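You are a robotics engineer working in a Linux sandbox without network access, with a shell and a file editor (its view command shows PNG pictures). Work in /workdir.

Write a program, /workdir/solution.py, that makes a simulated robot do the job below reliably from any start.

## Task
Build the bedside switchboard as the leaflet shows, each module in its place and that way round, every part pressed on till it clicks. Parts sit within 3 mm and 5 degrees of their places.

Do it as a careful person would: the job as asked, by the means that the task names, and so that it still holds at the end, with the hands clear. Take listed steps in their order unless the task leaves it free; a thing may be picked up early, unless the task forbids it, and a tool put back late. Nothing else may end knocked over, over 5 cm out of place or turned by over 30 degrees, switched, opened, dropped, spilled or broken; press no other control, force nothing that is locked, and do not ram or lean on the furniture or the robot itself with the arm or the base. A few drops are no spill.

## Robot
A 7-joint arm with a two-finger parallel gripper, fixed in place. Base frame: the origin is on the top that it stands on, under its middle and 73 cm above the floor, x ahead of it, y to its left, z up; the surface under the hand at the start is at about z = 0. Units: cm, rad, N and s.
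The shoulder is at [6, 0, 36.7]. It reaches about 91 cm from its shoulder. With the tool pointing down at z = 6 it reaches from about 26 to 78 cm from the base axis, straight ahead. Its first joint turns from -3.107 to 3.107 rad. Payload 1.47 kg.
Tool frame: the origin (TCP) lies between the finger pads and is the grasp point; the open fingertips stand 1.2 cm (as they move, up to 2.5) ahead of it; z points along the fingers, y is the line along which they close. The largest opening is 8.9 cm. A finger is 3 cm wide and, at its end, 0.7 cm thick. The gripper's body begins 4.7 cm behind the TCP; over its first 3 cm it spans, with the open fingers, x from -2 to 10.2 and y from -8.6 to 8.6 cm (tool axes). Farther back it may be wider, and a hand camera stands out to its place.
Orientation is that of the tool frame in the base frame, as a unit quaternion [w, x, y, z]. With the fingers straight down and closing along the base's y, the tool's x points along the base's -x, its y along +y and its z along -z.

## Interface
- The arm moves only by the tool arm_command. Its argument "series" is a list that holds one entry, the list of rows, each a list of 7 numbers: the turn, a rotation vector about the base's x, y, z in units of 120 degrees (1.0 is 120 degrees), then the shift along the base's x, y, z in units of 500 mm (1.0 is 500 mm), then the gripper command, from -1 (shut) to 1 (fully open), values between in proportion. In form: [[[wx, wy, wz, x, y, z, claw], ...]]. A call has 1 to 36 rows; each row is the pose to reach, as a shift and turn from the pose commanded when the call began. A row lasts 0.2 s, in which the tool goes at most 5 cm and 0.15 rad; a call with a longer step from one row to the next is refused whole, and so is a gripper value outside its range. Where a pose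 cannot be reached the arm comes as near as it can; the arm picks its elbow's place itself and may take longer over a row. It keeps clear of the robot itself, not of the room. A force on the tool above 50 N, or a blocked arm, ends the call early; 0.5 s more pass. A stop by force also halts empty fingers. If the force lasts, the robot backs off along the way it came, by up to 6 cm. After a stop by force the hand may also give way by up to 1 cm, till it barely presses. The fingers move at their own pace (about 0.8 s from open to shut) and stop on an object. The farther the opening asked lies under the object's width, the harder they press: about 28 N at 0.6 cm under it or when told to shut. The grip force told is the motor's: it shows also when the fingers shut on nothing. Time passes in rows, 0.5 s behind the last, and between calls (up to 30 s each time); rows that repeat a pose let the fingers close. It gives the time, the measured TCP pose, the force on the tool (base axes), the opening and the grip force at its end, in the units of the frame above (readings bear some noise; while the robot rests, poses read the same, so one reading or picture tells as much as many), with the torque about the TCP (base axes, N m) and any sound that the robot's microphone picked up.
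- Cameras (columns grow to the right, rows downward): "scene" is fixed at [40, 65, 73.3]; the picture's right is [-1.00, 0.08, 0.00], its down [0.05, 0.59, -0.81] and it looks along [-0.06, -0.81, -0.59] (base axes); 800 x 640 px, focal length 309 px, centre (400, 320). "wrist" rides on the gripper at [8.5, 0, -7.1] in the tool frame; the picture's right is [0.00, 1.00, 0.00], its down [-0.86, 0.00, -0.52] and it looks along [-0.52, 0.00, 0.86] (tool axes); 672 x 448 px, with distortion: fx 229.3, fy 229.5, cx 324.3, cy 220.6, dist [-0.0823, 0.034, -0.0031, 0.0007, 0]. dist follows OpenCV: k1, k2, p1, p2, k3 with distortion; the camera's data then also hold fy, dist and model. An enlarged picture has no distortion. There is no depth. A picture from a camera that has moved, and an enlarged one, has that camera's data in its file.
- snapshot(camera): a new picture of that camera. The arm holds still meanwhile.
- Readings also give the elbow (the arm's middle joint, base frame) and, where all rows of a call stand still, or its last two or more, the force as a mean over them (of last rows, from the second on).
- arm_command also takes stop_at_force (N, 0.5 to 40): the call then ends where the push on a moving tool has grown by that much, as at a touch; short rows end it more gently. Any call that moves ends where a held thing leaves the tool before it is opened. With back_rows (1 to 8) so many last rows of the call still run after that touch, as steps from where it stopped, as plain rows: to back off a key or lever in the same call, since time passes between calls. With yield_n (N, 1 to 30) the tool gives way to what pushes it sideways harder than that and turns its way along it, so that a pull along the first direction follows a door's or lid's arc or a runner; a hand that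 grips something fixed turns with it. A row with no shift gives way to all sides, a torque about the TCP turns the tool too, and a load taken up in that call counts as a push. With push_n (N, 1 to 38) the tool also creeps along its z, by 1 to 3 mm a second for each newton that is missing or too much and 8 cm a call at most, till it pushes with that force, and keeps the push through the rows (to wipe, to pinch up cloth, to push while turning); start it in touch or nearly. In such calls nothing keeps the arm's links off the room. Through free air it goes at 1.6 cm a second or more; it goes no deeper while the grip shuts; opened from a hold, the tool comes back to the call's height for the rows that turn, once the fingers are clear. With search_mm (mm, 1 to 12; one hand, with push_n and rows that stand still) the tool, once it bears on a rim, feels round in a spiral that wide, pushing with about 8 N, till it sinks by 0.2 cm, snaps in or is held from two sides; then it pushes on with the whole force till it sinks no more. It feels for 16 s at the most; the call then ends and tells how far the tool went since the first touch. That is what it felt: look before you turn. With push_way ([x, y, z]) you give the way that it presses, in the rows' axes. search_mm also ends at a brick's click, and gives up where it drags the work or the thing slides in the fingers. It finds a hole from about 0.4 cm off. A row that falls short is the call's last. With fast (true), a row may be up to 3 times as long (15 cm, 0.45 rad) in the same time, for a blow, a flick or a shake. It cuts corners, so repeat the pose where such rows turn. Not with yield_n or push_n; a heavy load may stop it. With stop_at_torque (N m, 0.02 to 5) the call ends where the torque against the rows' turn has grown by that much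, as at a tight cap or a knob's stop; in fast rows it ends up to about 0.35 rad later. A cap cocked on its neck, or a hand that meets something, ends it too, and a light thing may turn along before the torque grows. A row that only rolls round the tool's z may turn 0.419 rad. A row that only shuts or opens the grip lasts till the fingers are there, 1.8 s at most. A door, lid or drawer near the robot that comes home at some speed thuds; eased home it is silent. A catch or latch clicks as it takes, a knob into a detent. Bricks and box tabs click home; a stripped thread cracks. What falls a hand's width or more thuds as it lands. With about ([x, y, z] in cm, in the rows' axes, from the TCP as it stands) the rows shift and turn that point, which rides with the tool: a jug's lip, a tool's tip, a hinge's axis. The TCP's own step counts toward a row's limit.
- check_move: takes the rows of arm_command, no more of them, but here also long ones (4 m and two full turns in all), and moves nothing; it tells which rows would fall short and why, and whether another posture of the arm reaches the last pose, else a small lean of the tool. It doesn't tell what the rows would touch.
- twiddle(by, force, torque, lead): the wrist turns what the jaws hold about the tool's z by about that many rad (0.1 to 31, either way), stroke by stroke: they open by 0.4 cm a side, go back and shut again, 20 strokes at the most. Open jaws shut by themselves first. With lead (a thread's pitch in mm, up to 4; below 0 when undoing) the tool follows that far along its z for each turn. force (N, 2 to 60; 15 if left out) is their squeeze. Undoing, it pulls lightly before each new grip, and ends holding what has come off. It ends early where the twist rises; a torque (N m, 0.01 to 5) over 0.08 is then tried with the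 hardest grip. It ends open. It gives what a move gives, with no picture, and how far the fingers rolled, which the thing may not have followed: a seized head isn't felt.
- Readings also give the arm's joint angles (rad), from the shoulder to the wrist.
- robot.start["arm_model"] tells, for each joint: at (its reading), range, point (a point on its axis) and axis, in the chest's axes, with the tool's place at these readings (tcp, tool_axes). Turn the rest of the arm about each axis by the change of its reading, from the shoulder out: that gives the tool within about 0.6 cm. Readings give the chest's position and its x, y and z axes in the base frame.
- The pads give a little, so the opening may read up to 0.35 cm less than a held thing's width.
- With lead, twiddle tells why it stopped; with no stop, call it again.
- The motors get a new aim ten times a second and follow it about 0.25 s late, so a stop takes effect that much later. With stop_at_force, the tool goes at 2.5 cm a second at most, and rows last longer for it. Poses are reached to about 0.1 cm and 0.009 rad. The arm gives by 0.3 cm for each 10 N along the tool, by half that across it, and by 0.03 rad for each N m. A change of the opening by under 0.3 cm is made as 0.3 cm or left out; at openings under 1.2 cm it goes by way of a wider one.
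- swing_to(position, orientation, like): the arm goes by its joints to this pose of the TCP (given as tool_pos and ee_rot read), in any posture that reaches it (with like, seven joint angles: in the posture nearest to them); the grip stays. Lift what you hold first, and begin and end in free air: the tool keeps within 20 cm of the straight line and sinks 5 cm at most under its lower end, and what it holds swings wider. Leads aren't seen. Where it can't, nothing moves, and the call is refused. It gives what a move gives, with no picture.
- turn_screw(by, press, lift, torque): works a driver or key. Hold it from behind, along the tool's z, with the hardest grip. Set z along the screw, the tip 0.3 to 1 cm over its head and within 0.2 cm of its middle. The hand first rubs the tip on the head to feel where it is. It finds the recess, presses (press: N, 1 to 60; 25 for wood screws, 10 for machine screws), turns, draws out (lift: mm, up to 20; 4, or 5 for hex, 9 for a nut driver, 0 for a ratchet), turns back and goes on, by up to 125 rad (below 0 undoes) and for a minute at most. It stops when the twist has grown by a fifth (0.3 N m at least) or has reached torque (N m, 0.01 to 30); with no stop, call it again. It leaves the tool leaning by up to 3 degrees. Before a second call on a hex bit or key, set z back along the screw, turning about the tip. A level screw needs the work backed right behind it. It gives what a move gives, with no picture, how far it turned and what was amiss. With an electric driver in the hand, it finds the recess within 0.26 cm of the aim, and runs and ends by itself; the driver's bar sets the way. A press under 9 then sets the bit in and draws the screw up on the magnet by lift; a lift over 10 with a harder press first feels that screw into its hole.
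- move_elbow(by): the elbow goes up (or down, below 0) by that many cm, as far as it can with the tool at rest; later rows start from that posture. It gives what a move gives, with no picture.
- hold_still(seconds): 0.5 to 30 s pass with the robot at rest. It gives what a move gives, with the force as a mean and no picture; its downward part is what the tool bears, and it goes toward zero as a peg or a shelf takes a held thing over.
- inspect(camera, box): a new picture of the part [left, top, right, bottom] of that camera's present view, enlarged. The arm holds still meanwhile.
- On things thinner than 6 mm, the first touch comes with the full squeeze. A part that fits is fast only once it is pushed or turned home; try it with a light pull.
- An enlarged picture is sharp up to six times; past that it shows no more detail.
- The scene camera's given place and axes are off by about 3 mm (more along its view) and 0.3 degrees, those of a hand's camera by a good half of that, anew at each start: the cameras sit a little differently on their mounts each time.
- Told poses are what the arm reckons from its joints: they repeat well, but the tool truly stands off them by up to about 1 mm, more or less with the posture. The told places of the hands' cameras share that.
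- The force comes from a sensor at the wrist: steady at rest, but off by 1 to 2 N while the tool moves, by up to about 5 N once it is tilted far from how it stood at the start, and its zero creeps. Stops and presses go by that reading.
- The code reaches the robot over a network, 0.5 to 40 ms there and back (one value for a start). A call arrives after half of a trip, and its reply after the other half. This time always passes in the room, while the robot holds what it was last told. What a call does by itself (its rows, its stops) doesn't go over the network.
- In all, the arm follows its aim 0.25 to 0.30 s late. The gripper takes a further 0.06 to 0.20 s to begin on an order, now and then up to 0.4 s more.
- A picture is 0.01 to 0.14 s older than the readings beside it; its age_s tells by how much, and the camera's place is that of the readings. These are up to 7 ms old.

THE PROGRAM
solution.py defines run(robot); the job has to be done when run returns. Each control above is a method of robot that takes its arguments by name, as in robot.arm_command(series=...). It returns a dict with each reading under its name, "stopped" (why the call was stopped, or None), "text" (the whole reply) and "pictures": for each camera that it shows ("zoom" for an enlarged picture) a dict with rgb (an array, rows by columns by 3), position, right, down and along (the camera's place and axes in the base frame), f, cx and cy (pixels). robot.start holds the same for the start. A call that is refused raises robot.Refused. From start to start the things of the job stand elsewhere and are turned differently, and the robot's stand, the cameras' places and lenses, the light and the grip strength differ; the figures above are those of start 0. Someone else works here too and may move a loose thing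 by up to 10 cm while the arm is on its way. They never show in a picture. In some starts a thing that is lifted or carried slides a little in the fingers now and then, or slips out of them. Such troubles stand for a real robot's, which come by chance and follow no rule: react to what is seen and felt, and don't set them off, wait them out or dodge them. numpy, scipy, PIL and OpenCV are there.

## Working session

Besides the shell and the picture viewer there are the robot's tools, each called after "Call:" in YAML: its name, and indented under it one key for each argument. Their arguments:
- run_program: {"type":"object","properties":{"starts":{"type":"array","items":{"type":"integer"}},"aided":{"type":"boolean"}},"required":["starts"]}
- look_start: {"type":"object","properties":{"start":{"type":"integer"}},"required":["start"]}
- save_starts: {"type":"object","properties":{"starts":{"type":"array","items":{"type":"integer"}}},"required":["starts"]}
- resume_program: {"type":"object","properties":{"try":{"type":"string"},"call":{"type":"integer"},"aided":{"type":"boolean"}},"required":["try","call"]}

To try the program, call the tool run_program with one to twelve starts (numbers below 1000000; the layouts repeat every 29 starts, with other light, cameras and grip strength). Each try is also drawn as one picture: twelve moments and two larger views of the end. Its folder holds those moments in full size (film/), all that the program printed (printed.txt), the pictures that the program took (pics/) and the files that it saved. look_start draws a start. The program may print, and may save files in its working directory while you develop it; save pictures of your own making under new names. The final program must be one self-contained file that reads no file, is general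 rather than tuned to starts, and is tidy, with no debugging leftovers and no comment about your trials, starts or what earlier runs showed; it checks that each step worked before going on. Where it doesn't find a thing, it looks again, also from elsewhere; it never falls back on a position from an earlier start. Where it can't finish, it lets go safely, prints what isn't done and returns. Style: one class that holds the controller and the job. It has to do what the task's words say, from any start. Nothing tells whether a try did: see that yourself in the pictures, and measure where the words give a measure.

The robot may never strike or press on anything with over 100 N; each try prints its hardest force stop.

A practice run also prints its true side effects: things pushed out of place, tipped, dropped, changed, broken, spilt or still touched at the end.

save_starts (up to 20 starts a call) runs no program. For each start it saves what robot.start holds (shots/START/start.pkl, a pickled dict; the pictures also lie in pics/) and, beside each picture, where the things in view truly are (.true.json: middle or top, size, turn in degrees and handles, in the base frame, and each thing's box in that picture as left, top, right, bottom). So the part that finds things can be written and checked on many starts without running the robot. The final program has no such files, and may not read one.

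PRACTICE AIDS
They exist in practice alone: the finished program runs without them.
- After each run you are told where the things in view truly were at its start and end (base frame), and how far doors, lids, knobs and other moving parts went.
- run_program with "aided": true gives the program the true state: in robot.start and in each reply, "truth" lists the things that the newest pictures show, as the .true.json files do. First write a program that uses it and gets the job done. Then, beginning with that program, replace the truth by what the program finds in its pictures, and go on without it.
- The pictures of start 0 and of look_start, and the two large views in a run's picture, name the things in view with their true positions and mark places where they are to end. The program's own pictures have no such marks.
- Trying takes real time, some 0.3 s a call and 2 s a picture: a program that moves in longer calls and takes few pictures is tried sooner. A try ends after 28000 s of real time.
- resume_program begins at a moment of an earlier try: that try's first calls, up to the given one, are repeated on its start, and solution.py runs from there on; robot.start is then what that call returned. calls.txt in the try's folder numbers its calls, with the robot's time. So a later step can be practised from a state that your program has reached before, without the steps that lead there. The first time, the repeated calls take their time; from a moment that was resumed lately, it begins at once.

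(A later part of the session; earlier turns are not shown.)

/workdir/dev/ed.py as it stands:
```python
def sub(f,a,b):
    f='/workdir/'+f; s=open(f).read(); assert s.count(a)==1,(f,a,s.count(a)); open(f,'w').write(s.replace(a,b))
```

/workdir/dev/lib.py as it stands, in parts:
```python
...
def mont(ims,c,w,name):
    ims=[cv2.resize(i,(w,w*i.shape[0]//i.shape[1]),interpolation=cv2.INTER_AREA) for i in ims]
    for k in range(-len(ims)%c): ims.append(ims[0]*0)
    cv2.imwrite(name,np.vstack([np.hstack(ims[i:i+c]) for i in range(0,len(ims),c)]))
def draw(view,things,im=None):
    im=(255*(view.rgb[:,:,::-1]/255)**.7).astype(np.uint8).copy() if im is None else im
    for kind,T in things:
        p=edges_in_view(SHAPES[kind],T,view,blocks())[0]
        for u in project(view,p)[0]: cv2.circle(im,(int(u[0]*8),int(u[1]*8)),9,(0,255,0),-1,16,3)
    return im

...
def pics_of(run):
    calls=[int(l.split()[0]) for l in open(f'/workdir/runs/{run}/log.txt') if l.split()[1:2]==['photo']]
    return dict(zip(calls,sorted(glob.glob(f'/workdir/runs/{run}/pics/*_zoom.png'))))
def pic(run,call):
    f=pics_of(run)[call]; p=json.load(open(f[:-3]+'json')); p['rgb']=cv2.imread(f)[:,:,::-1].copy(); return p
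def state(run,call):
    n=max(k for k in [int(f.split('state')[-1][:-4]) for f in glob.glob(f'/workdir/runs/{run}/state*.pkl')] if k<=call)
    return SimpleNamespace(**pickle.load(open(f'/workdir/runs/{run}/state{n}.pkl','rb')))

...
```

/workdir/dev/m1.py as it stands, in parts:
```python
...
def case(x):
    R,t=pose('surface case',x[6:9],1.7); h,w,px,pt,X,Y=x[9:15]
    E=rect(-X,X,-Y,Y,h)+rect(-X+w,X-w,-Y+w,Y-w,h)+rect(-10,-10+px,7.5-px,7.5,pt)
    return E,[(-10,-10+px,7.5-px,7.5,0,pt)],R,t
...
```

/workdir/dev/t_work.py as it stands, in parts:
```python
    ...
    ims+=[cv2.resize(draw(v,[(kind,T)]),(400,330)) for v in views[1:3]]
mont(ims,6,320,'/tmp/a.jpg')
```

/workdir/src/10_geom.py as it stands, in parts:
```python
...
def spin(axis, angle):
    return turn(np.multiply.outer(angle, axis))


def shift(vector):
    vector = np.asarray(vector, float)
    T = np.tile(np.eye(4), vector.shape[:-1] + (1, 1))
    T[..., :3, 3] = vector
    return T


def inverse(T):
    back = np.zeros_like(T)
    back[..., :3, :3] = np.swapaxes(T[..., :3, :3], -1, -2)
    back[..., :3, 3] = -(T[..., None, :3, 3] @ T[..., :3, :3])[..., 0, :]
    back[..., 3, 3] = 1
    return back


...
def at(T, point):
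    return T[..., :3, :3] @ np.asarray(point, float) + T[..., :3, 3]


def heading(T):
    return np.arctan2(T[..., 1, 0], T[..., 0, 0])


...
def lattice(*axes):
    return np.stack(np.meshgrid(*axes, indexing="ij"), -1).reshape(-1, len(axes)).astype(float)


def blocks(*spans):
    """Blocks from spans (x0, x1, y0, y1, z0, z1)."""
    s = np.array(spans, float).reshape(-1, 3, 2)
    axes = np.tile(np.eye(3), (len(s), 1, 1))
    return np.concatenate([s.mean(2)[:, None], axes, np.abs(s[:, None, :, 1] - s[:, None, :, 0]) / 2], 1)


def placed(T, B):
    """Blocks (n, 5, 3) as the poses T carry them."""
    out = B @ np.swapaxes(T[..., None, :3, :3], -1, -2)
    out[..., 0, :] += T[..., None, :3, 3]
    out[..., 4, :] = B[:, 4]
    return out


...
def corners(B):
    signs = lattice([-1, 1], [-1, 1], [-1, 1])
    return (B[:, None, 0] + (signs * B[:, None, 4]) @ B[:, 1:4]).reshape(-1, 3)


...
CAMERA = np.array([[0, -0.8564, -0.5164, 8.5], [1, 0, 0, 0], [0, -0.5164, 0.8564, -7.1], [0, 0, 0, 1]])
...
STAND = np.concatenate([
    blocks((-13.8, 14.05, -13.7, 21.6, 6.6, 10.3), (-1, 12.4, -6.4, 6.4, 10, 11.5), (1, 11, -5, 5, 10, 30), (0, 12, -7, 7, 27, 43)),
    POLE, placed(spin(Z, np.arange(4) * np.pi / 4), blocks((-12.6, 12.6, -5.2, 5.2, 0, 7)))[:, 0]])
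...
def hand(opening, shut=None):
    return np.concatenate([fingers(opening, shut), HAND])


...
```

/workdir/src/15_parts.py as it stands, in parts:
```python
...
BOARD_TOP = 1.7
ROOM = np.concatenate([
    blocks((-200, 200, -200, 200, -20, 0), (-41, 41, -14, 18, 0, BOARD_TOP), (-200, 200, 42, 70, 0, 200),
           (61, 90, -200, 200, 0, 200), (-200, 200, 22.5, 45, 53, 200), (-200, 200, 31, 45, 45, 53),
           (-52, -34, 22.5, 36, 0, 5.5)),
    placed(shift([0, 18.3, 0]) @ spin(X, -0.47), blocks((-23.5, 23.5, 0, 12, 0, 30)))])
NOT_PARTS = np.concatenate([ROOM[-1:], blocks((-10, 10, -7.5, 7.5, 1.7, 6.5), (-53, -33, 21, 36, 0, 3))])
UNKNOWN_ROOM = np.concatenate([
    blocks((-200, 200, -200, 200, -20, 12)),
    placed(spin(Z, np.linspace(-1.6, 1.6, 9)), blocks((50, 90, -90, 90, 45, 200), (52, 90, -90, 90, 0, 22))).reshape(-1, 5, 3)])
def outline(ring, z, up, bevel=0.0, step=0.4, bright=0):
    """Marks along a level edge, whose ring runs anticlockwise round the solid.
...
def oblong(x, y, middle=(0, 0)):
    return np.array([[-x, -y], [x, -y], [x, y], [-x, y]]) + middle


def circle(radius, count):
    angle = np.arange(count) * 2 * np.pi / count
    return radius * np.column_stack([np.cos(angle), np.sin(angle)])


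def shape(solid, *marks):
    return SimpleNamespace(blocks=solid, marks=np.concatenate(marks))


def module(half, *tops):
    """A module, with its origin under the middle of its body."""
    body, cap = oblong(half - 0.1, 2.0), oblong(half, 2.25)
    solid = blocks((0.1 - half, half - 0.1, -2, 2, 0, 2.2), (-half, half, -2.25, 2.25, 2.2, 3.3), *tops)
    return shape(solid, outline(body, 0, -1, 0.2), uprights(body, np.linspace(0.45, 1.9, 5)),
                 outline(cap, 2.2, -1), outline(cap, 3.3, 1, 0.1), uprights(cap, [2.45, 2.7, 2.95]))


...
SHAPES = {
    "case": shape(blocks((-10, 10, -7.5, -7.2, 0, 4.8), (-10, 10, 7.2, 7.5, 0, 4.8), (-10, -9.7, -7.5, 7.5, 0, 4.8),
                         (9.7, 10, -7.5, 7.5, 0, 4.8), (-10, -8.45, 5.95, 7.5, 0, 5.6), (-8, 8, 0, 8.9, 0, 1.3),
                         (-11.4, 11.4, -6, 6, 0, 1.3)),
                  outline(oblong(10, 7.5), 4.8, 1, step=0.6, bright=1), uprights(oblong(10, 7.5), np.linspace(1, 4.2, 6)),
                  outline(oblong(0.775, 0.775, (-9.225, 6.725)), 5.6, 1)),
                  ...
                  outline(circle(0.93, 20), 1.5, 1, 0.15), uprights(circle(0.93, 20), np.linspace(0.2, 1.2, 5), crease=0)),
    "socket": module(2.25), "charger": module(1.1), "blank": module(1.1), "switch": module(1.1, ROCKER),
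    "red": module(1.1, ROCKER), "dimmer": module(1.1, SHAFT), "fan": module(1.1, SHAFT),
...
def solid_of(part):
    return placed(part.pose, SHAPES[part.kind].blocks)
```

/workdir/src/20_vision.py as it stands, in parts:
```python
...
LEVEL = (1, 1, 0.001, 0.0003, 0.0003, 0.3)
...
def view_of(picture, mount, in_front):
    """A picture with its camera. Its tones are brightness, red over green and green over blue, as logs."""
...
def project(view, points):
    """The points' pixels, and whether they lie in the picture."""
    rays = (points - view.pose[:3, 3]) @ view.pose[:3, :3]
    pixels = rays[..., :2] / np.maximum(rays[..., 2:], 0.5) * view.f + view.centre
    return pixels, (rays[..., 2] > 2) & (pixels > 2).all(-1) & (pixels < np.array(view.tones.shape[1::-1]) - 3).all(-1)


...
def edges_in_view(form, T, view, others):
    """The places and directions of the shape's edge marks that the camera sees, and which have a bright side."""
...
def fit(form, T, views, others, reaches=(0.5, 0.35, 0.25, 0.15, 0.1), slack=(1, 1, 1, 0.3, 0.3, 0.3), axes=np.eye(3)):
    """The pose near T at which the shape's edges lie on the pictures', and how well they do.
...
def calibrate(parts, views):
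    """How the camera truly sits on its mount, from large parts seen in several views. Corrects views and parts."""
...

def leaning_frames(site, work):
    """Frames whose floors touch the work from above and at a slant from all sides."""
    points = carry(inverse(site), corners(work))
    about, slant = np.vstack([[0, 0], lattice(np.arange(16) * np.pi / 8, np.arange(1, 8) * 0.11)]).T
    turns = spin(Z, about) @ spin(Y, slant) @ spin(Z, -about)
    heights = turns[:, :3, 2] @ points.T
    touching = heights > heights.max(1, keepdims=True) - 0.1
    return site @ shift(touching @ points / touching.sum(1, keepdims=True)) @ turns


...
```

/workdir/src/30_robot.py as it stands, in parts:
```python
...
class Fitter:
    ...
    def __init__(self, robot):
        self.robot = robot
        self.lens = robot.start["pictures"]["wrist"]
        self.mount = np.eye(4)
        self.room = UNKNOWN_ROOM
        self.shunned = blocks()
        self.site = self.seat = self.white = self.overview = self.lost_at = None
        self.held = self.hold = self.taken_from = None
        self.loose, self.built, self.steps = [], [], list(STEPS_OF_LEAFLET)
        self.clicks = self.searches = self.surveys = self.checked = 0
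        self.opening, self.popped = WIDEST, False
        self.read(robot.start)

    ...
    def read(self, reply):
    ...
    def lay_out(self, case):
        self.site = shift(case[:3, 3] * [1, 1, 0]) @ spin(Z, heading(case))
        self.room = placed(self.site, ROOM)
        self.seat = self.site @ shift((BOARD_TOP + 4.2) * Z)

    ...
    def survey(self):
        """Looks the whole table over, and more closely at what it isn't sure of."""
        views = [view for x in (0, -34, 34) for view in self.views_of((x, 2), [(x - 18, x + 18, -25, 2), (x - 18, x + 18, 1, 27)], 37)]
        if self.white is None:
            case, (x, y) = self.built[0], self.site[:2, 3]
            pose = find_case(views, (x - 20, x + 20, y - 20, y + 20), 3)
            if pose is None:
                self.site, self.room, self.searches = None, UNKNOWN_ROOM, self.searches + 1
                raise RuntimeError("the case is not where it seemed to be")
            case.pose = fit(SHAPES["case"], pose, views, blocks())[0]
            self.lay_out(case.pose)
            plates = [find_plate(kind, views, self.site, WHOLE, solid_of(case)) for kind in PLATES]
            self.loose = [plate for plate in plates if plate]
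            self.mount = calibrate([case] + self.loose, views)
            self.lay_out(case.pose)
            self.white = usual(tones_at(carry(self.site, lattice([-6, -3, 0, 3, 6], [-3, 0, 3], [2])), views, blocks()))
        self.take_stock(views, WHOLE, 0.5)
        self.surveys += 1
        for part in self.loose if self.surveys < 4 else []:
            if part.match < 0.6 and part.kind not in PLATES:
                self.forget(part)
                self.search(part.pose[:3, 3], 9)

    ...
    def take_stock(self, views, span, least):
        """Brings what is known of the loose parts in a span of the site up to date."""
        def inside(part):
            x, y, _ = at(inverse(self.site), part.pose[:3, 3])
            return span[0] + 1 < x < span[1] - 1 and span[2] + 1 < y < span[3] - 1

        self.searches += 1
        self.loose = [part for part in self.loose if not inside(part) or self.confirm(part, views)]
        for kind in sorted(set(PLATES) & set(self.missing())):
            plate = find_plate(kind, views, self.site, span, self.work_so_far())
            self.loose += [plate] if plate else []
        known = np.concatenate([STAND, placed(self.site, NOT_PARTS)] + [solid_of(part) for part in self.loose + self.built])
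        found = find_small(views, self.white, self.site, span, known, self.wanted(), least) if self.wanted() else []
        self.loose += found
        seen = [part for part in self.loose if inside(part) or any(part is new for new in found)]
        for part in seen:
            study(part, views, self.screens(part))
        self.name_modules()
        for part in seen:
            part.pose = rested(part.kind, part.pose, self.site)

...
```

```bash
cd /workdir/dev; cat > t_leaf.py <<'EOF'
from lib import *
SHEET=shape(blocks((-21,21,0,29.7,-0.3,0)),*[m for m in [outline(oblong(21,13.35,(0,16.35)),0,1,step=0.7,bright=1)]])
SHEET.marks=SHEET.marks[np.abs(SHEET.marks[:,1,0])>0.5]
def survey_views(run):
    S=state(run,200); V=[]
    L=[l.split() for l in open(f'/workdir/runs/{run}/log.txt') if l.split()[1:2]==['photo']]
    for l in [l for l in L if l[2]=='views_of<survey'][:24]:
        p=pic(run,int(l[0])); T=view_of(p,np.eye(4),blocks()).told@inverse(CAMERA); v=view_of(p,S.mount,placed(T,hand(8.88)[:-2])); V.append(v)
    return S,V
if __name__=='__main__':
  for run in ('022_start0','022_start1','022_start2','022_start5','022_start6','022_start10','022_start12','022_start38','021_start3','021_start11','017_start7','017_start8','017_start4'):
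    S,V=survey_views(run); t=time.time()
    R=[fit(SHEET,S.site@shift([x,19.5,0])@spin(X,1.103),V,blocks(),(0.8,0.6,0.4,0.3,0.2),(1,0.7,0.01,0.002,0.002,0.02)) for x in (-2,-1,0,1,2)]
    T,m=max(R,key=lambda r:r[1]); L=inverse(S.site)@T
    print(run,L[:3,3],round(np.degrees(heading(L)),2),round(m,2),[round(r[1],2) for r in R],round(time.time()-t,1))
EOF
python3 t_leaf.py
```

```text
022_start0 [-2.16 19.64 -0.  ] 0.08 0.07 [np.float64(0.07), np.float64(0.06), np.float64(0.05), np.float64(0.02), np.float64(0.06)] 0.2
022_start1 [ 1.05 20.36 -0.  ] 0.0 0.66 [np.float64(0.06), np.float64(0.08), np.float64(0.62), np.float64(0.66), np.float64(0.66)] 0.2
022_start2 [ 0.02 19.67 -0.  ] 0.16 0.7 [np.float64(0.09), np.float64(0.46), np.float64(0.7), np.float64(0.27), np.float64(0.12)] 0.2
022_start5 [-2.27 19.4   0.  ] -1.15 0.08 [np.float64(0.08), np.float64(0.06), np.float64(0.05), np.float64(0.01), np.float64(0.04)] 0.2
022_start6 [ 0.05 19.51 -0.  ] 0.65 0.72 [np.float64(0.08), np.float64(0.37), np.float64(0.72), np.float64(0.39), np.float64(0.14)] 0.2
022_start10 [ 1.93 20.16 -0.  ] -1.21 0.52 [np.float64(0.04), np.float64(0.0), np.float64(0.03), np.float64(0.11), np.float64(0.52)] 0.2
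022_start12 [-0.01 19.56 -0.  ] -0.06 0.76 [np.float64(0.07), np.float64(0.32), np.float64(0.76), np.float64(0.37), np.float64(0.04)] 0.2
022_start38 [-2.  19.2  0. ] -0.27 0.13 [np.float64(0.13), np.float64(0.01), np.float64(0.1), np.float64(0.04), np.float64(0.01)] 0.2
021_start3 [ 0.05 19.65 -0.  ] 0.05 0.63 [np.float64(0.06), np.float64(0.39), np.float64(0.63), np.float64(0.31), np.float64(0.06)] 0.2
021_start11 [ 2.05 20.53 -0.  ] -0.06 0.63 [np.float64(0.05), np.float64(0.09), np.float64(0.13), np.float64(0.49), np.float64(0.63)] 0.2
017_start7 [ 0.01 19.62 -0.  ] -0.05 0.66 [np.float64(0.09), np.float64(0.24), np.float64(0.66), np.float64(0.49), np.float64(0.05)] 0.2
017_start8 [-2.47 19.77 -0.  ] -0.3 0.65 [np.float64(0.65), np.float64(0.33), np.float64(0.05), np.float64(0.01), np.float64(0.03)] 0.2
017_start4 [ 0.07 19.74 -0.  ] -0.94 0.54 [np.float64(0.18), np.float64(0.52), np.float64(0.54), np.float64(0.06), np.float64(0.04)] 0.2
```

```bash
cd /workdir/dev; sed -i 's/for x in (-2,-1,0,1,2)\]/for x in np.arange(-10,10.1,.8) for y in (19.7,21.5)]/; s/shift(\[x,19.5,0\])/shift([x,y,0])/; s/\[round(r\[1\],2) for r in R\]/np.sort([r[1] for r in R if abs(at(inverse(T),r[0][:3,3])[0])>1])[-1].round(2)/' t_leaf.py; sed -i "s/'017_start4'):/'017_start4','019_start5','019_start9','015_start4'):/" t_leaf.py; python3 t_leaf.py; ls -d ../runs/01[24]*
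```

```text
022_start0 [-4.47 19.6   0.  ] 0.21 0.74 0.66 1.8
022_start1 [ 1.06 20.39 -0.  ] 0.03 0.67 0.59 1.8
022_start2 [ 0.02 19.67  0.  ] 0.15 0.7 0.46 1.9
022_start5 [ 6.47 19.16  0.  ] 0.67 0.53 0.41 1.9
022_start6 [ 0.06 19.52  0.  ] 0.66 0.72 0.41 1.8
022_start10 [ 2.59 21.49  0.  ] -0.38 0.75 0.67 2.0
022_start12 [-0.01 19.57  0.  ] -0.06 0.76 0.39 1.8
022_start38 [ 7.75 21.72 -0.  ] 2.98 0.83 0.74 1.8
021_start3 [ 0.06 19.68  0.  ] 0.07 0.64 0.29 2.0
021_start11 [ 2.07 20.72  0.  ] -0.31 0.72 0.49 2.0
017_start7 [-0.01 19.66  0.  ] -0.11 0.66 0.41 1.8
017_start8 [-2.37 20.73  0.  ] 2.03 0.75 0.49 1.6
017_start4 [-0.62 21.17  0.  ] 0.88 0.77 0.22 1.6
019_start5 [ 7.32 22.01 -0.  ] 1.43 0.56 0.4 2.0
019_start9 [ 7.78 21.77 -0.  ] 3.25 0.83 0.6 1.7
015_start4 [-0.62 21.12  0.  ] 0.77 0.82 0.42 1.7
../runs/012_start10
../runs/012_start16
../runs/012_start3
../runs/012_start7
../runs/014_start0
../runs/014_start12
../runs/014_start13
../runs/014_start19
../runs/014_start4
../runs/014_start5
../runs/014_start8
../runs/014_start9
```

```bash
cd /workdir/dev; rm -f /tmp/*.jpg; cat > t_leaf2.py <<'EOF'
from t_leaf import *
ims=[]
for run in ('022_start5','019_start5','022_start38','022_start10','017_start8','017_start4','022_start0','021_start11'):
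    S,V=survey_views(run)
    R=[fit(SHEET,S.site@shift([x,y,0])@spin(X,1.103),V,blocks(),(0.8,0.6,0.4,0.3,0.2),(1,0.7,0.01,0.002,0.002,0.02)) for x in np.arange(-10,10.1,.8) for y in (19.7,21.5)]
    T,m=max(R,key=lambda r:r[1]); T,m=fit(SHEET,T,V,blocks(),(.5,0.4,0.3,0.2,.2),(2,2,0.01,0.002,0.002,0.05)); L=inverse(S.site)@T
    n=[len(edges_in_view(SHEET,T,v,blocks())[0]) for v in V]
    print(run,L[:3,3],round(np.degrees(heading(L)),2),round(m,2),n)
    c=sorted(pics_of(run))[0]
    calls=[int(l.split()[0]) for l in open(f'/workdir/runs/{run}/log.txt') if l.split()[1:3]==['photo','views_of<survey']]
    q=pic(run,calls[1]); v=view_of(q,S.mount,blocks()); v.rgb=q['rgb']; im=draw(v,[])
    cs=corners(placed(T,SHEET.blocks))
    for i in range(8):
        for j in range(i):
            if bin(i^j).count('1')==1:
                for x in project(v,np.linspace(cs[i],cs[j],40))[0]:
                    if np.abs(x).max()<3000: cv2.circle(im,(int(x[0]),int(x[1])),2,(0,0,255),-1)
    ims.append(cv2.resize(im,(500,440),interpolation=cv2.INTER_AREA))
mont(ims,4,500,'/tmp/a.jpg')
EOF
python3 t_leaf2.py
```

```text
022_start5 [ 6.48 19.12  0.  ] 0.76 0.54 [0, 7, 0, 0, 0, 7, 0, 3, 0, 7, 0, 9, 6, 17, 0, 0, 0, 0, 0, 13, 2, 12, 0, 10]
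019_start5 [ 7.33 22.02 -0.  ] 1.61 0.58 [0, 9, 0, 0, 0, 6, 0, 4, 0, 6, 0, 7, 5, 13, 0, 0, 0, 1, 0, 12, 0, 13, 0, 11]
022_start38 [ 7.76 21.72 -0.  ] 3.09 0.86 [0, 9, 0, 18, 0, 4, 0, 4, 0, 0, 0, 0, 1, 3, 0, 0, 0, 0, 0, 15, 0, 5, 0, 3]
022_start10 [ 2.59 21.5   0.  ] -0.38 0.75 [0, 13, 0, 0, 7, 8, 0, 2, 0, 0, 0, 0, 0, 3, 0, 4, 0, 21, 0, 8, 0, 14, 0, 11]
017_start8 [-2.37 20.69  0.  ] 2.11 0.75 [0, 15, 0, 1, 0, 1, 0, 0, 0, 6, 0, 0, 0, 15, 0, 16, 0, 0, 0, 0, 0, 2, 0, 6]
017_start4 [-0.65 21.17  0.  ] 1.39 0.77 [0, 1, 0, 0, 0, 0, 0, 0, 0, 15, 0, 13, 0, 8, 0, 0, 0, 19, 0, 0, 0, 8, 0, 0]
022_start0 [-4.46 19.59  0.  ] 0.25 0.73 [0, 8, 0, 6, 7, 7, 0, 2, 1, 19, 0, 16, 1, 14, 0, 0, 0, 3, 0, 12, 0, 5, 0, 3]
021_start11 [ 2.07 20.68  0.  ] -0.31 0.73 [0, 0, 0, 7, 0, 17, 0, 0, 0, 7, 0, 15, 0, 12, 0, 1, 0, 18, 0, 19, 0, 28, 0, 7]
```

View /tmp/a.jpg

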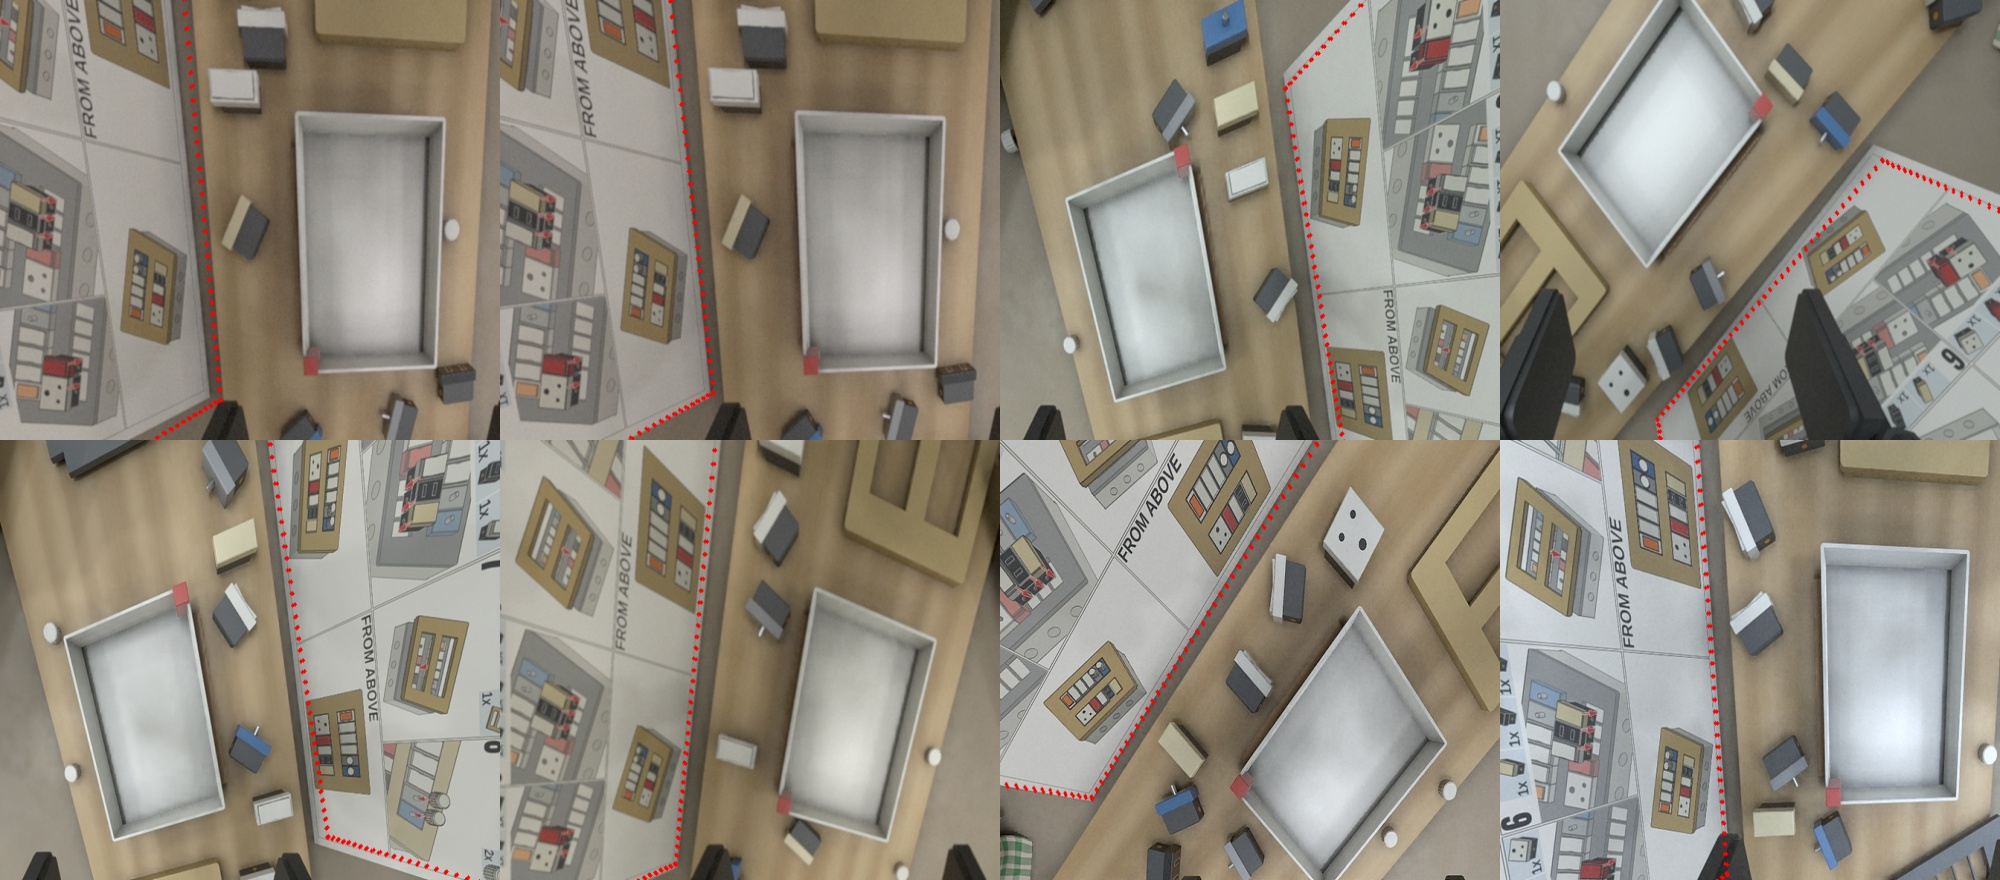

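```bash
cd /workdir/dev; rm -f /tmp/*.jpg; python3 - <<'EOF'
s=open('t_leaf.py').read()
s=s.replace("*[m for m in [outline(oblong(21,13.35,(0,16.35)),0,1,step=0.7,bright=1)]])","outline(oblong(21,14.85,(0,14.85)),0,1,step=0.5,bright=1))").replace("SHEET.marks=SHEET.marks[np.abs(SHEET.marks[:,1,0])>0.5]","")
open('t_leaf.py','w').write(s)
s=open('t_leaf2.py').read()
s=s.replace("V,blocks(),","V,placed(S.site,ROOM[1:2]),").replace("for y in (19.7,21.5)","for y in (19.4,20.4)").replace("round(m,2),n)","round(m,2),sum(n),np.sort([r[1] for r in R if abs(at(inverse(T),r[0][:3,3])[0])>1])[-1].round(2))").replace("for run in ('022_start5','019_start5','022_start38','022_start10','017_start8','017_start4','022_start0','021_start11')","for run in ('022_start5','019_start5','022_start38','022_start10','017_start8','017_start4','022_start0','021_start11','022_start1','022_start2','022_start6','022_start12','021_start3','017_start7')").replace("mont(ims,","mont(ims[:8],")
open('t_leaf2.py','w').write(s)
EOF
time python3 t_leaf2.py
```

```text
022_start5 [ 7.24 20.53  0.  ] 0.88 0.62 721 0.53
019_start5 [ 7.66 20.45 -0.  ] 0.07 0.14 756 0.12
022_start38 [ 6.68 20.85  0.01] 0.82 0.66 677 0.58
022_start10 [ 2.67 20.43  0.01] 2.23 0.65 784 0.4
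017_start8 [-2.47 19.64  0.  ] -0.34 0.66 731 0.48
017_start4 [-0.55 20.82  0.  ] 0.94 0.6 726 0.52
022_start0 [-4.33 19.83  0.01] 0.84 0.79 898 0.63
021_start11 [ 2.06 20.45  0.  ] -0.0 0.52 899 0.37
022_start1 [ 1.11 20.13  0.  ] -0.79 0.71 754 0.56
022_start2 [ 0.03 19.46 -0.  ] 0.07 0.82 844 0.67
022_start6 [-0.06 19.28  0.  ] 0.1 0.7 877 0.62
022_start12 [ 0.01 19.47  0.01] 0.03 0.85 877 0.63
021_start3 [ 0.06 19.43  0.  ] 0.02 0.75 978 0.66
017_start7 [ 0.02 19.47  0.  ] -0.03 0.76 876 0.68
real	1m6.343s
user	1m5.089s
sys	0m0.340s
```

View /tmp/a.jpg

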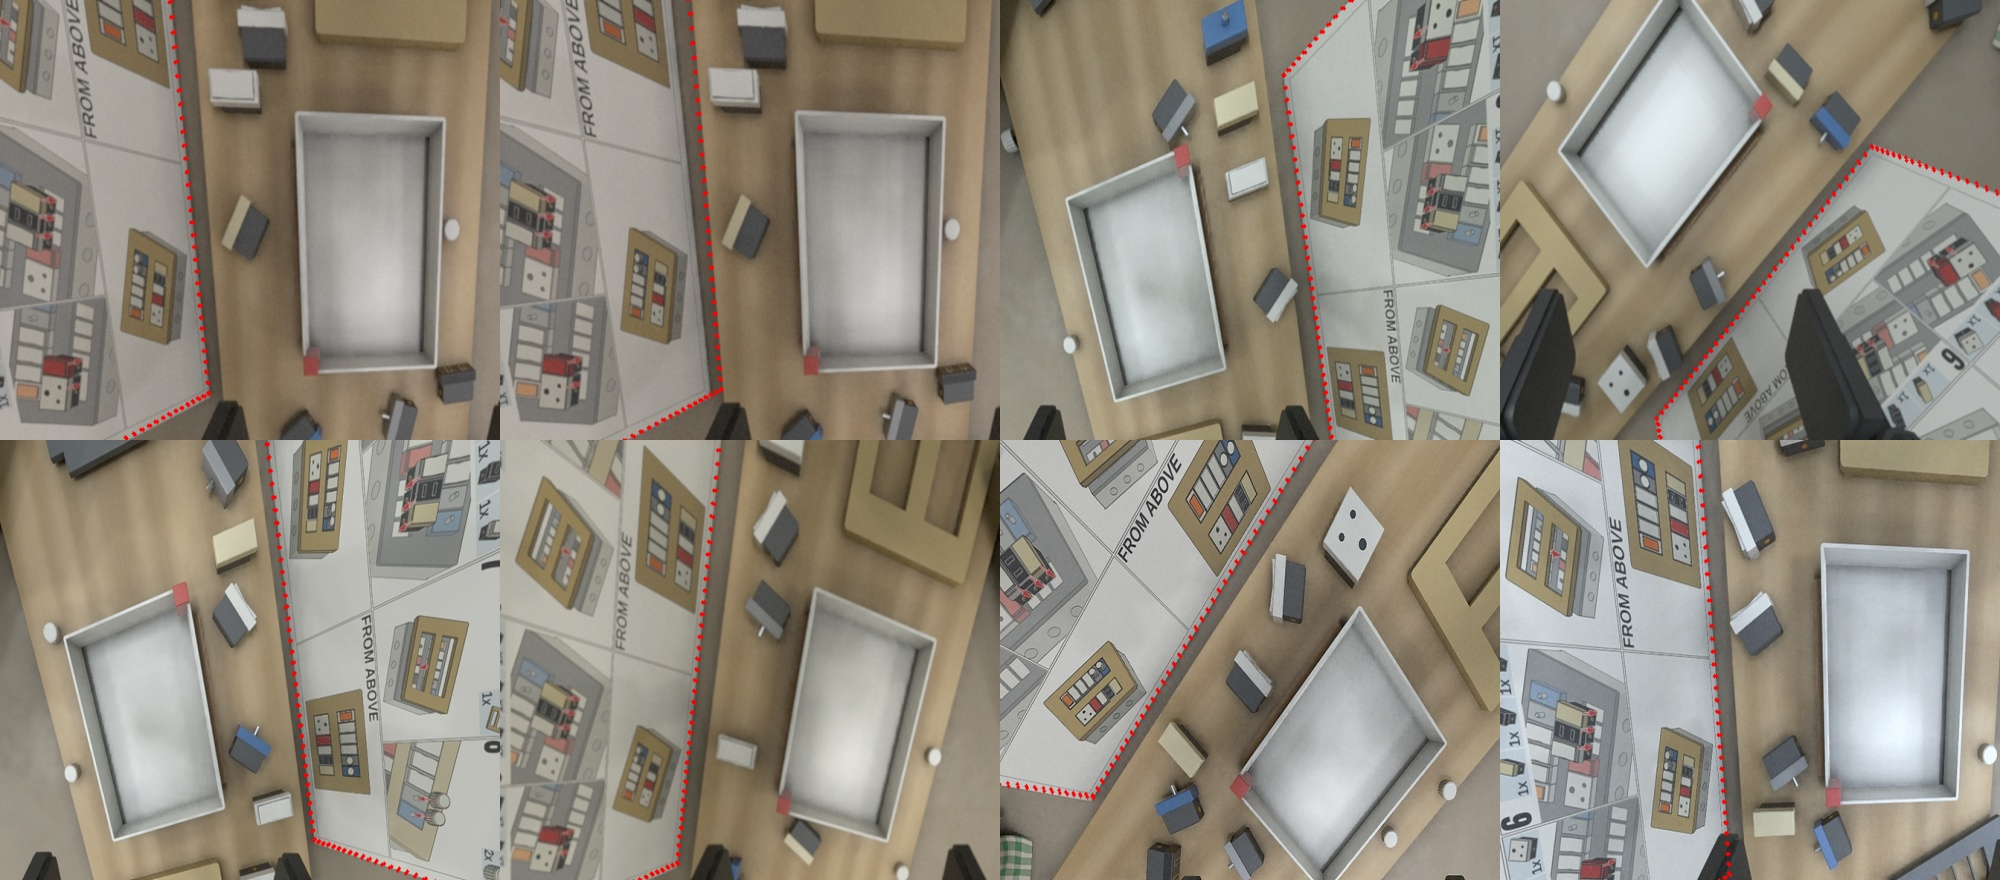

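```bash
cd /workdir/dev; python3 - <<'EOF'
from ed import sub
sub('src/15_parts.py','''ROOM = np.concatenate([
    blocks((-200, 200, -200, 200, -20, 0), (-41, 41, -14, 18, 0, BOARD_TOP), (-200, 200, 42, 70, 0, 200),
           (61, 90, -200, 200, 0, 200), (-200, 200, 22.5, 45, 53, 200), (-200, 200, 31, 45, 45, 53),
           (-52, -34, 22.5, 36, 0, 5.5)),
    placed(shift([0, 18.3, 0]) @ spin(X, -0.47), blocks((-23.5, 23.5, 0, 12, 0, 30)))])
NOT_PARTS = np.concatenate([ROOM[-1:], blocks((-10, 10, -7.5, 7.5, 1.7, 6.5), (-53, -33, 21, 36, 0, 3))])
''','''ROOM = blocks((-200, 200, -200, 200, -20, 0), (-41, 41, -14, 18, 0, BOARD_TOP), (-200, 200, 42, 70, 0, 200),
              (61, 90, -200, 200, 0, 200), (-200, 200, 22.5, 45, 53, 200), (-200, 200, 31, 45, 45, 53), (-52, -34, 22.5, 36, 0, 5.5))
NOT_PARTS = blocks((-10, 10, -7.5, 7.5, 1.7, 6.5), (-53, -33, 21, 36, 0, 3))
LEANING = spin(X, 1.103)
UNKNOWN_LEAFLET = placed(shift(18.3 * Y) @ LEANING, blocks((-30, 30, 0, 30, -12, 0)))
''')
sub('src/15_parts.py','''    "socket": module(2.25),''','''    "leaflet": shape(blocks((-21.4, 21.4, 0, 30.2, -12, 0.5)), outline(oblong(21, 14.85, (0, 14.85)), 0, 1, step=0.5, bright=1)),
    "socket": module(2.25),''')
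sub('src/20_vision.py','''def leaning_frames(site, work):''','''def find_leaflet(views, site):
    """The room that the leaflet takes up in the site; if it isn't made out, all that it might."""
    form, board = SHAPES["leaflet"], placed(site, ROOM[1:2])
    T, match = max((fit(form, T, views, board, (0.8, 0.6, 0.4, 0.3, 0.2), (1, 1, 0.01, 0.002, 0.002, 0.04))
                    for T in site @ shift(lattice(np.arange(-12, 12, 0.8), [19.4, 20.4], [0])) @ LEANING), key=lambda found: found[1])
    return placed(inverse(site) @ T, form.blocks) if match > 0.35 else UNKNOWN_LEAFLET


def leaning_frames(site, work):''')
sub('src/30_robot.py','''        self.room = UNKNOWN_ROOM
''','''        self.room, self.leaflet = UNKNOWN_ROOM, UNKNOWN_LEAFLET
''')
sub('src/30_robot.py','self.room = placed(self.site, ROOM)','self.room = placed(self.site, np.concatenate([ROOM, self.leaflet]))')
sub('src/30_robot.py','''            self.mount = calibrate([case] + self.loose, views)
''','''            self.mount = calibrate([case] + self.loose, views)
            self.lay_out(case.pose)
            self.leaflet = find_leaflet(views, self.site)
''')
sub('src/30_robot.py','''known = np.concatenate([STAND, placed(self.site, NOT_PARTS)] + [solid_of(part) for part in self.loose + self.built])''','''known = np.concatenate([STAND, placed(self.site, NOT_PARTS), placed(self.site, self.leaflet)]
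                               + [solid_of(part) for part in self.loose + self.built])''')
EOF
cat t_mock.py | head -80; grep -vE "photo|travel<look|travel<view" ../runs/022_start12/log.txt | grep -B9 -A6 "fingers missed" | cut -c1-200
```

```text
from lib import *
import lib
R=pickle.load(open('world.pkl','rb'))
STAT={}
class Mock:
    class Refused(Exception): pass
    def __init__(s,n):
        s.start=pickle.load(open(f'/workdir/shots/{n}/start.pkl','rb')); s.q=np.array([0,-.5,0,2.6,0,1,0.]); s.t=0; s.n=0; s.w=8.88; s.worst=9
        s.start.update(s.rep())
    def rep(s,**k):
        T=arm(s.q[None])[0][0]; x,y,z,w=Rotation.from_matrix(T[:3,:3]).as_quat(); s.n+=1
        return {**dict(tool_pos=T[:3,3],ee_rot=[w,x,y,z],gripper_width=s.w,gripper_force=20,stopped=None,time=s.t,text='',ft_force=[0,0,0]),'joint angles':s.q,**k}
    def swing_to(s,position,orientation,like):
        dt=.7+1.2*np.abs(s.q-like).max()
        if s.f.held:
            for u in np.arange(0,dt,.1): s.under(arm((s.q+u/dt*(np.array(like)-s.q))[None])[0][0],s.t+u)
        s.t+=dt; s.q=np.array(like); return s.rep()
    def under(s,T,t):
        f=s.f
        if 1<t-s.t0<4.5:
            p=at(T@f.hold,middle_of(f.held.kind)); x,y,z=at(inverse(f.site),p)
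            def over(B,m=0): return len(B) and (distance(np.array([[p[0],p[1],h] for h in np.arange(0,p[2],.5)]),B)<m).any()
            w='work' if over(f.work_so_far(),.5) or abs(x)<10 and abs(y)<7.5 else 'plate' if any(over(solid_of(q),.5) for q in f.loose if q.kind in PLATES) else 'slab' if over(STAND,.5) else 'leaflet' if over(placed(f.site,ROOM[-1:]),.5) else 'off' if abs(x)>55 or y<-38 else 'part' if any(over(solid_of(q),.5) for q in f.loose) else 'ground'
            STAT.setdefault((f.held.kind if f.held.kind in PLATES+('knob',) else 'module',w),[]).append(z)
    def arm_command(s,series,**k):
        rows=np.array(series[0]); assert 1<=len(rows)<=36,len(rows)
        r=rows[-1]; T=arm(s.q[None])[0][0]; N=turn(r[:3]*np.radians(120))@T; N[:3,3]=T[:3,3]+r[3:6]*50; q,ok=settle_joints(N[None],s.q[None]); s.q=q[0]
        if not ok[0]: print('   unreachable glide',sys._getframe(2).f_code.co_name,N[:3,3],s.q)
        if not s.f.held: s.t0=s.t+1.4
        else:
            for u in np.arange(0,.5+.2*len(rows),.1): s.under(N,s.t+u)
        o=(r[6]+1)*4.44; s.t+=.5+max(.2*len(rows),np.linalg.norm(r[3:6])*20*('stop_at_force' in k))
        s.w=o+.8 if sys._getframe(2).f_code.co_name=='pick' and 'stop_at_force' not in k or s.f.held else o
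        return s.rep(text='heard: snap' if 'push_n' in k else '')
lib.study=lambda *a:None
for n in [int(a) for a in sys.argv[1:]] or sorted(R):
    site,parts,F=R[n]; m=Mock(n); t0=time.time()
    class D(Fitter):
        def find_site(s): s.built=[parts[0]]; s.lay_out(parts[0].pose)
        def survey(s):
            s.surveys+=1
            if s.white is None:
                s.white=np.zeros(3); s.loose=parts[1:]+F; s.all=list(s.loose)
                for f in s.loose: f.pose=rested(f.kind,f.pose,site); f.moves=f.tries=0
        def search(s,p,r): s.views_of(at(inverse(site),p)[:2],[],28)
        def search_work(s): pass
        def lose(s,p): s.lost_at=p.pose[:3,3]
        def rake(s,p,plan): super().rake(p,plan); print('  raked')
        def travel(s,g):
            if awkwardness(g[None])[0]>2.2: print('   awk',sys._getframe(1).f_code.co_name,s.steps[0][0],awkwardness(g[None]),g,arm(g[None])[0][0,:3,3])
            try: super().travel(g)
            except RuntimeError:
                e=np.array([s.joints,g]); T=arm(e)[0]; print('NOWAY',sys._getframe(1).f_code.co_name,s.steps[0][0],e,T[:,:3,3],T[:,:3,2],hand_clearance(T,s.carried(),s.obstacles()),arm_clearance(e,s.obstacles())); pickle.dump((e,s.carried(),s.obstacles()),open(f'/tmp/nw{n}.pkl','wb')); raise
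        def put(s,g,e):
            if len(sys.argv)==2: print('   put',s.held.kind,at(inverse(site),g[:3,3]),g[2,2].round(2),np.linalg.norm(g[:2,3]).round())
            super().put(g,e)
        def photo(s,p): return None
        def confirm(s,p,v): return True
        def name_modules(s): pass
        def check_hold(s): pass
        def check_work(s):
            q,c=postures(s.site@shift(21*Z)@DOWN@spin(Z,np.array([0,np.pi])),s.obstacles(),s.joints); s.view_from_above(q[c.argmin()])
            if np.isfinite(c).sum()<2: print('   one view only')
    m.f=f=D(m); f.work(); print(n,'calls',m.n,'sim',round(m.t),'cpu',round(time.time()-t0))

for k in sorted(STAT): print(k,len(STAT[k]),np.percentile(STAT[k],[10,50,90]).round())
119 202.7 grip<view_from_above<check_work  [-4.93  3.36 12.41] w 8.87 F [-0.5 -0.5 -0.4]   
   seat [0. 0. 0.] 0.0 err [ 0.44 -0.53 -0.05] tilt 0/0 yaw -135/-135.0
122 205.4 grip<pick<do_step  [ 0.07  0.02 21.02] w 5.88 F [-0.2  0.1 -0.3]   
123 207.0 <genexpr><travel<pick  [-5.42 13.57 11.62] w 5.88 F [-0.5 -0.1  0. ]   
   confirm switch [-5.98 13.49  3.35] up 1.00 m 0.84 moved [-0.05  0.   -0.  ] True err [-0.11  0.02 -0.  ] tilt 0/0 yaw -135/-135.0
125 209.6 approach<pick<do_step {'stop_at_force': 6} [-5.49 13.43  6.55] w 5.88 F [-0.4 -0.1 -0.2]   
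126 210.8 pick<do_step  [-5.49 13.42  6.53] w 3.67 F [-0.5 -0.3 -0.4]   
127 211.8 grip<pick<do_step  [-5.48 13.42  6.53] w 5.88 F [-0.6 -0.3 -0.2]   
128 213.1 withdraw<pick<do_step  [-5.5  13.44 11.56] w 5.88 F [-0.7  0.2 -0.4]   
!!  the fingers missed the switch
== step 2 switch call 128 cpu 45
129 214.5 grip<view_from_above<search_work  [-5.52 13.45 11.57] w 8.87 F [-0.6  0.2 -0.4]   
   on work []
   confirm blank [-16.99  13.67   2.77] up 0.04 m 0.77 moved [ 0.01  0.01 -0.  ] True err [-0.08 -0.05 -0.03] tilt 87/87 yaw 9/9.0
   stock switch [ 1.95 11.26  3.35] up 1.00 m 0.75
   missing []
```

```bash
cd /workdir; grep -vE "travel<look|travel<view|views_of" runs/022_start12/log.txt | awk '/== step 14/{f=1} f' | cut -c1-180 | grep -vE "on work|missing" | head -70; grep "knob" runs/022_start12/log.txt | head -5
```

```text
== step 14 knob call 533 cpu 86
534 878.8 grip<view_from_above<check_work  [ 3.52  3.23 13.63] w 8.87 F [-0.8 -0.5 -0.3]   
536 photo view_from_above<check_work [210, 46, 439, 269]
   seat [0. 0. 0.] 0.0 err [ 0.38 -0.54 -0.05] tilt 0/0 yaw -135/-135.0
537 883.5 grip<pick<rearrange  [-0.05  0.04 20.94] w 3.32 F [-0.8 -0.6 -0.2]   
538 885.7 <genexpr><travel<pick  [-5.62 -9.74 19.27] w 3.28 F [-0.1 -0.9  0.5]   
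539 887.8 <genexpr><travel<pick  [ -1.02 -19.04   6.62] w 3.32 F [ 0.6 -0.3  1.7]   
540 photo pick<rearrange [278, 156, 371, 247]
   confirm knob [  3.49 -18.55   0.75] up -1.00 m 0.76 moved [0.17 0.17 0.  ] True err [ 0.07  0.23 -0.05] tilt 180/180 yaw 141/102.0
541 889.9 <genexpr><travel<pick  [  3.52 -18.57   7.91] w 3.32 F [-0.9 -0.9 -0.4]   
542 photo pick<do_step [277, 171, 372, 271]
   confirm knob [  3.49 -18.55   0.75] up 1.00 m 0.39 moved [0. 0. 0.] False err [ 0.07  0.23 -0.05] tilt 0/180 yaw -39/102.0
!!  the knob is no longer where it was
== step 14 knob call 542 cpu 89
543 891.3 grip<view_from_above<search_work  [  3.51 -18.57   8.01] w 8.87 F [-0.7 -0.8 -0.3]   
546 photo view_from_above<search_work [209, 48, 438, 269]
   stock knob [  3.83 -18.51   0.75] up -1.00 m 0.65
564 921.7 grip<pick<rearrange  [ 16.44 -10.17  16.37] w 3.32 F [-1.1 -1.7 -1. ]   
565 923.8 <genexpr><travel<pick  [  4.36 -14.83  15.66] w 3.32 F [ 0.6 -0.8  0.9]   
566 925.0 <genexpr><travel<pick  [ -0.94 -18.87   6.58] w 3.32 F [ 0.  -0.5  1.6]   
567 photo pick<rearrange [270, 151, 366, 248]
   confirm knob [  3.31 -18.54   0.75] up -1.00 m 0.81 moved [ 0.35  0.39 -0.  ] True err [ 0.2   0.36 -0.05] tilt 180/180 yaw -116/102.0
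568 926.3 <genexpr><travel<pick  [ -0.1  -19.31  11.94] w 3.32 F [ 0.2 -0.1  1.4]   
569 928.1 <genexpr><travel<pick  [  3.25 -18.55   7.95] w 3.32 F [-0.7 -0.6 -0.2]   
570 photo pick<do_step [268, 164, 373, 278]
   confirm knob [  3.62 -18.54   0.75] up 1.00 m 0.47 moved [-0.21 -0.22  0.  ] True err [-0.01  0.14 -0.05] tilt 0/180 yaw 64/102.0
571 932.2 <genexpr><travel<pick  [ -1.13 -18.87   6.54] w 3.32 F [ 0.2 -0.6  1.2]   
572 photo pick<rearrange [270, 152, 366, 249]
   confirm knob [  3.53 -18.53   0.75] up -1.00 m 0.78 moved [0.06 0.06 0.  ] True err [ 0.05  0.2  -0.05] tilt 180/180 yaw -116/102.0
573 934.2 <genexpr><travel<pick  [  3.53 -18.52   7.96] w 3.32 F [-1.  -0.3 -0.3]   
574 photo pick<do_step [267, 163, 372, 277]
   confirm knob [  3.53 -18.53   0.75] up 1.00 m 0.44 moved [0. 0. 0.] False err [ 0.05  0.2  -0.05] tilt 0/180 yaw 64/102.0
!!  the knob is no longer where it was
== step 14 knob call 574 cpu 95
575 935.7 grip<view_from_above<search_work  [  3.51 -18.52   7.96] w 8.87 F [-0.7 -0.2 -0.3]   
578 photo view_from_above<search_work [211, 48, 439, 270]
   stock knob [  3.78 -18.54   0.75] up -1.00 m 0.68
588 954.1 grip<pick<rearrange  [ 13.5  -11.51  16.96] w 3.32 F [-1.2 -1.5 -0.9]   
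589 956.2 <genexpr><travel<pick  [  4.86 -12.2   23.99] w 3.32 F [ 0.1 -1.6  0.4] dq 0.11  
590 958.5 <genexpr><travel<pick  [ -0.97 -19.13   6.58] w 3.32 F [ 0.2 -0.7  1.8]   
591 photo pick<rearrange [274, 149, 380, 249]
   confirm knob [  3.48 -18.54   0.75] up -1.00 m 0.76 moved [0.21 0.22 0.  ] True err [ 0.08  0.24 -0.05] tilt 180/180 yaw 22/102.0
592 960.5 <genexpr><travel<pick  [  3.5  -18.56   7.98] w 3.32 F [-1.  -0.6 -0.1]   
593 photo pick<do_step [264, 156, 385, 282]
   confirm knob [  3.48 -18.54   0.75] up 1.00 m 0.42 moved [0. 0. 0.] False err [ 0.08  0.24 -0.05] tilt 0/180 yaw -158/102.0
!!  the knob is no longer where it was
== step 14 knob call 593 cpu 99
594 962.0 grip<view_from_above<search_work  [  3.48 -18.56   7.96] w 8.87 F [-0.7 -0.6 -0.2]   
597 photo view_from_above<search_work [209, 49, 437, 271]
   stock knob [  3.77 -18.54   0.75] up -1.00 m 0.66
607 980.9 grip<pick<rearrange  [ 13.38 -11.48  16.88] w 3.28 F [-1.5 -1.4 -1.3]   
608 983.8 <genexpr><travel<pick  [  1.03 -14.02  21.21] w 3.28 F [ 0.6 -1.4  0.9]   
609 985.3 <genexpr><travel<pick  [ -1.02 -18.36   6.51] w 3.28 F [ 0.6 -0.3  1.8]   
610 photo pick<rearrange [274, 150, 380, 250]
   confirm knob [  3.43 -18.51   0.75] up -1.00 m 0.80 moved [0.26 0.22 0.  ] True err [ 0.14  0.25 -0.05] tilt 180/180 yaw 13/102.0
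611 987.4 <genexpr><travel<pick  [  3.52 -18.51   7.93] w 3.28 F [-1.  -1.  -0.3]   
612 photo pick<do_step [264, 156, 384, 282]
   confirm knob [  3.78 -18.56   0.75] up 1.00 m 0.51 moved [-0.28 -0.21  0.  ] True err [-0.14  0.03 -0.05] tilt 0/180 yaw -167/102.0
613 991.3 <genexpr><travel<pick  [ -0.97 -18.34   6.57] w 3.28 F [ 0.2 -0.3  1.4]   
614 photo pick<rearrange [274, 149, 380, 249]
   confirm knob [  3.51 -18.53   0.75] up -1.00 m 0.76 moved [0.21 0.17 0.  ] True err [ 0.07  0.21 -0.05] tilt 180/180 yaw 13/102.0
615 993.4 <genexpr><travel<pick  [  3.57 -18.54   7.94] w 3.28 F [-0.9 -0.5 -0.6]   
616 photo pick<do_step [264, 156, 385, 282]
   confirm knob [  3.71 -18.54   0.75] up 1.00 m 0.50 moved [-0.15 -0.13  0.  ] True err [-0.08  0.08 -0.05] tilt 0/180 yaw -167/102.0
617 997.7 <genexpr><travel<pick  [ -1.02 -18.34   6.54] w 3.28 F [ 0.4 -0.2  1.7]   
618 photo pick<rearrange [273, 149, 380, 249]
   confirm knob [  3.5  -18.52   0.75] up -1.00 m 0.79 moved [0.17 0.13 0.  ] True err [ 0.09  0.21 -0.05] tilt 180/180 yaw 13/102.0
619 999.8 <genexpr><travel<pick  [  3.52 -18.54   7.91] w 3.28 F [-0.6 -0.5 -0.3]   
620 photo pick<do_step [264, 157, 385, 283]
   confirm knob [  3.74 -18.54   0.75] up 1.00 m 0.49 moved [-0.19 -0.15  0.  ] True err [-0.11  0.05 -0.05] tilt 0/180 yaw -167/102.0
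   stock knob [ -6.49 -10.15   2.45] up 1.00 m 0.76
   stock knob [  3.74 -18.54   0.75] up -1.00 m 0.76
== step 13 knob call 512 cpu 86
   confirm knob [ -6.49 -10.15   2.45] up 1.00 m 0.76 moved [0. 0. 0.] True err [-0.13  0.02 -0.05] tilt 0/0 yaw 161/48.0
   hold knob [ 0.36  0.   -0.13] [ 0.    0.07 -0.  ] err [-0.2  -0.05  0.01] tilt 4/3 yaw -134/-33.0
```

```bash
cd /workdir/dev; rm -f /tmp/*.jpg; python3 - <<'EOF'
from lib import *
S=state('022_start12',533); ims=[]
T=S.site@shift([3.49,-18.55,0])
for c in (540,542,570,612):
    q=pic('022_start12',c); v=view_of(q,S.mount,blocks()); v.rgb=q['rgb']; ims.append(cv2.resize(draw(v,[('knob',T)]),(500,500)))
    for nm,P in (('up',T),('down',T@shift(1.5*Z)@spin(Y,np.pi))):
        R,m=fit(SHAPES['knob'],P,[v],blocks(),slack=LEVEL); print(c,nm,at(inverse(S.site),R[:3,3]),round(m,2))
for c in (540,542,570,612): ims.append(cv2.resize(pic('022_start12',c)['rgb'][:,:,::-1],(500,500)))
mont(ims,4,500,'/tmp/a.jpg')
EOF
```

```text
540 up [  3.7  -18.51  -0.  ] 0.68
540 down [  3.49 -18.55   1.5 ] 0.77
542 up [  3.77 -18.53   0.  ] 0.45
542 down [  3.71 -18.53   1.5 ] 0.72
570 up [  3.73 -18.54   0.  ] 0.44
570 down [  3.65 -18.53   1.5 ] 0.7
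612 up [  3.77 -18.54   0.  ] 0.46
612 down [  3.7  -18.56   1.5 ] 0.75
```

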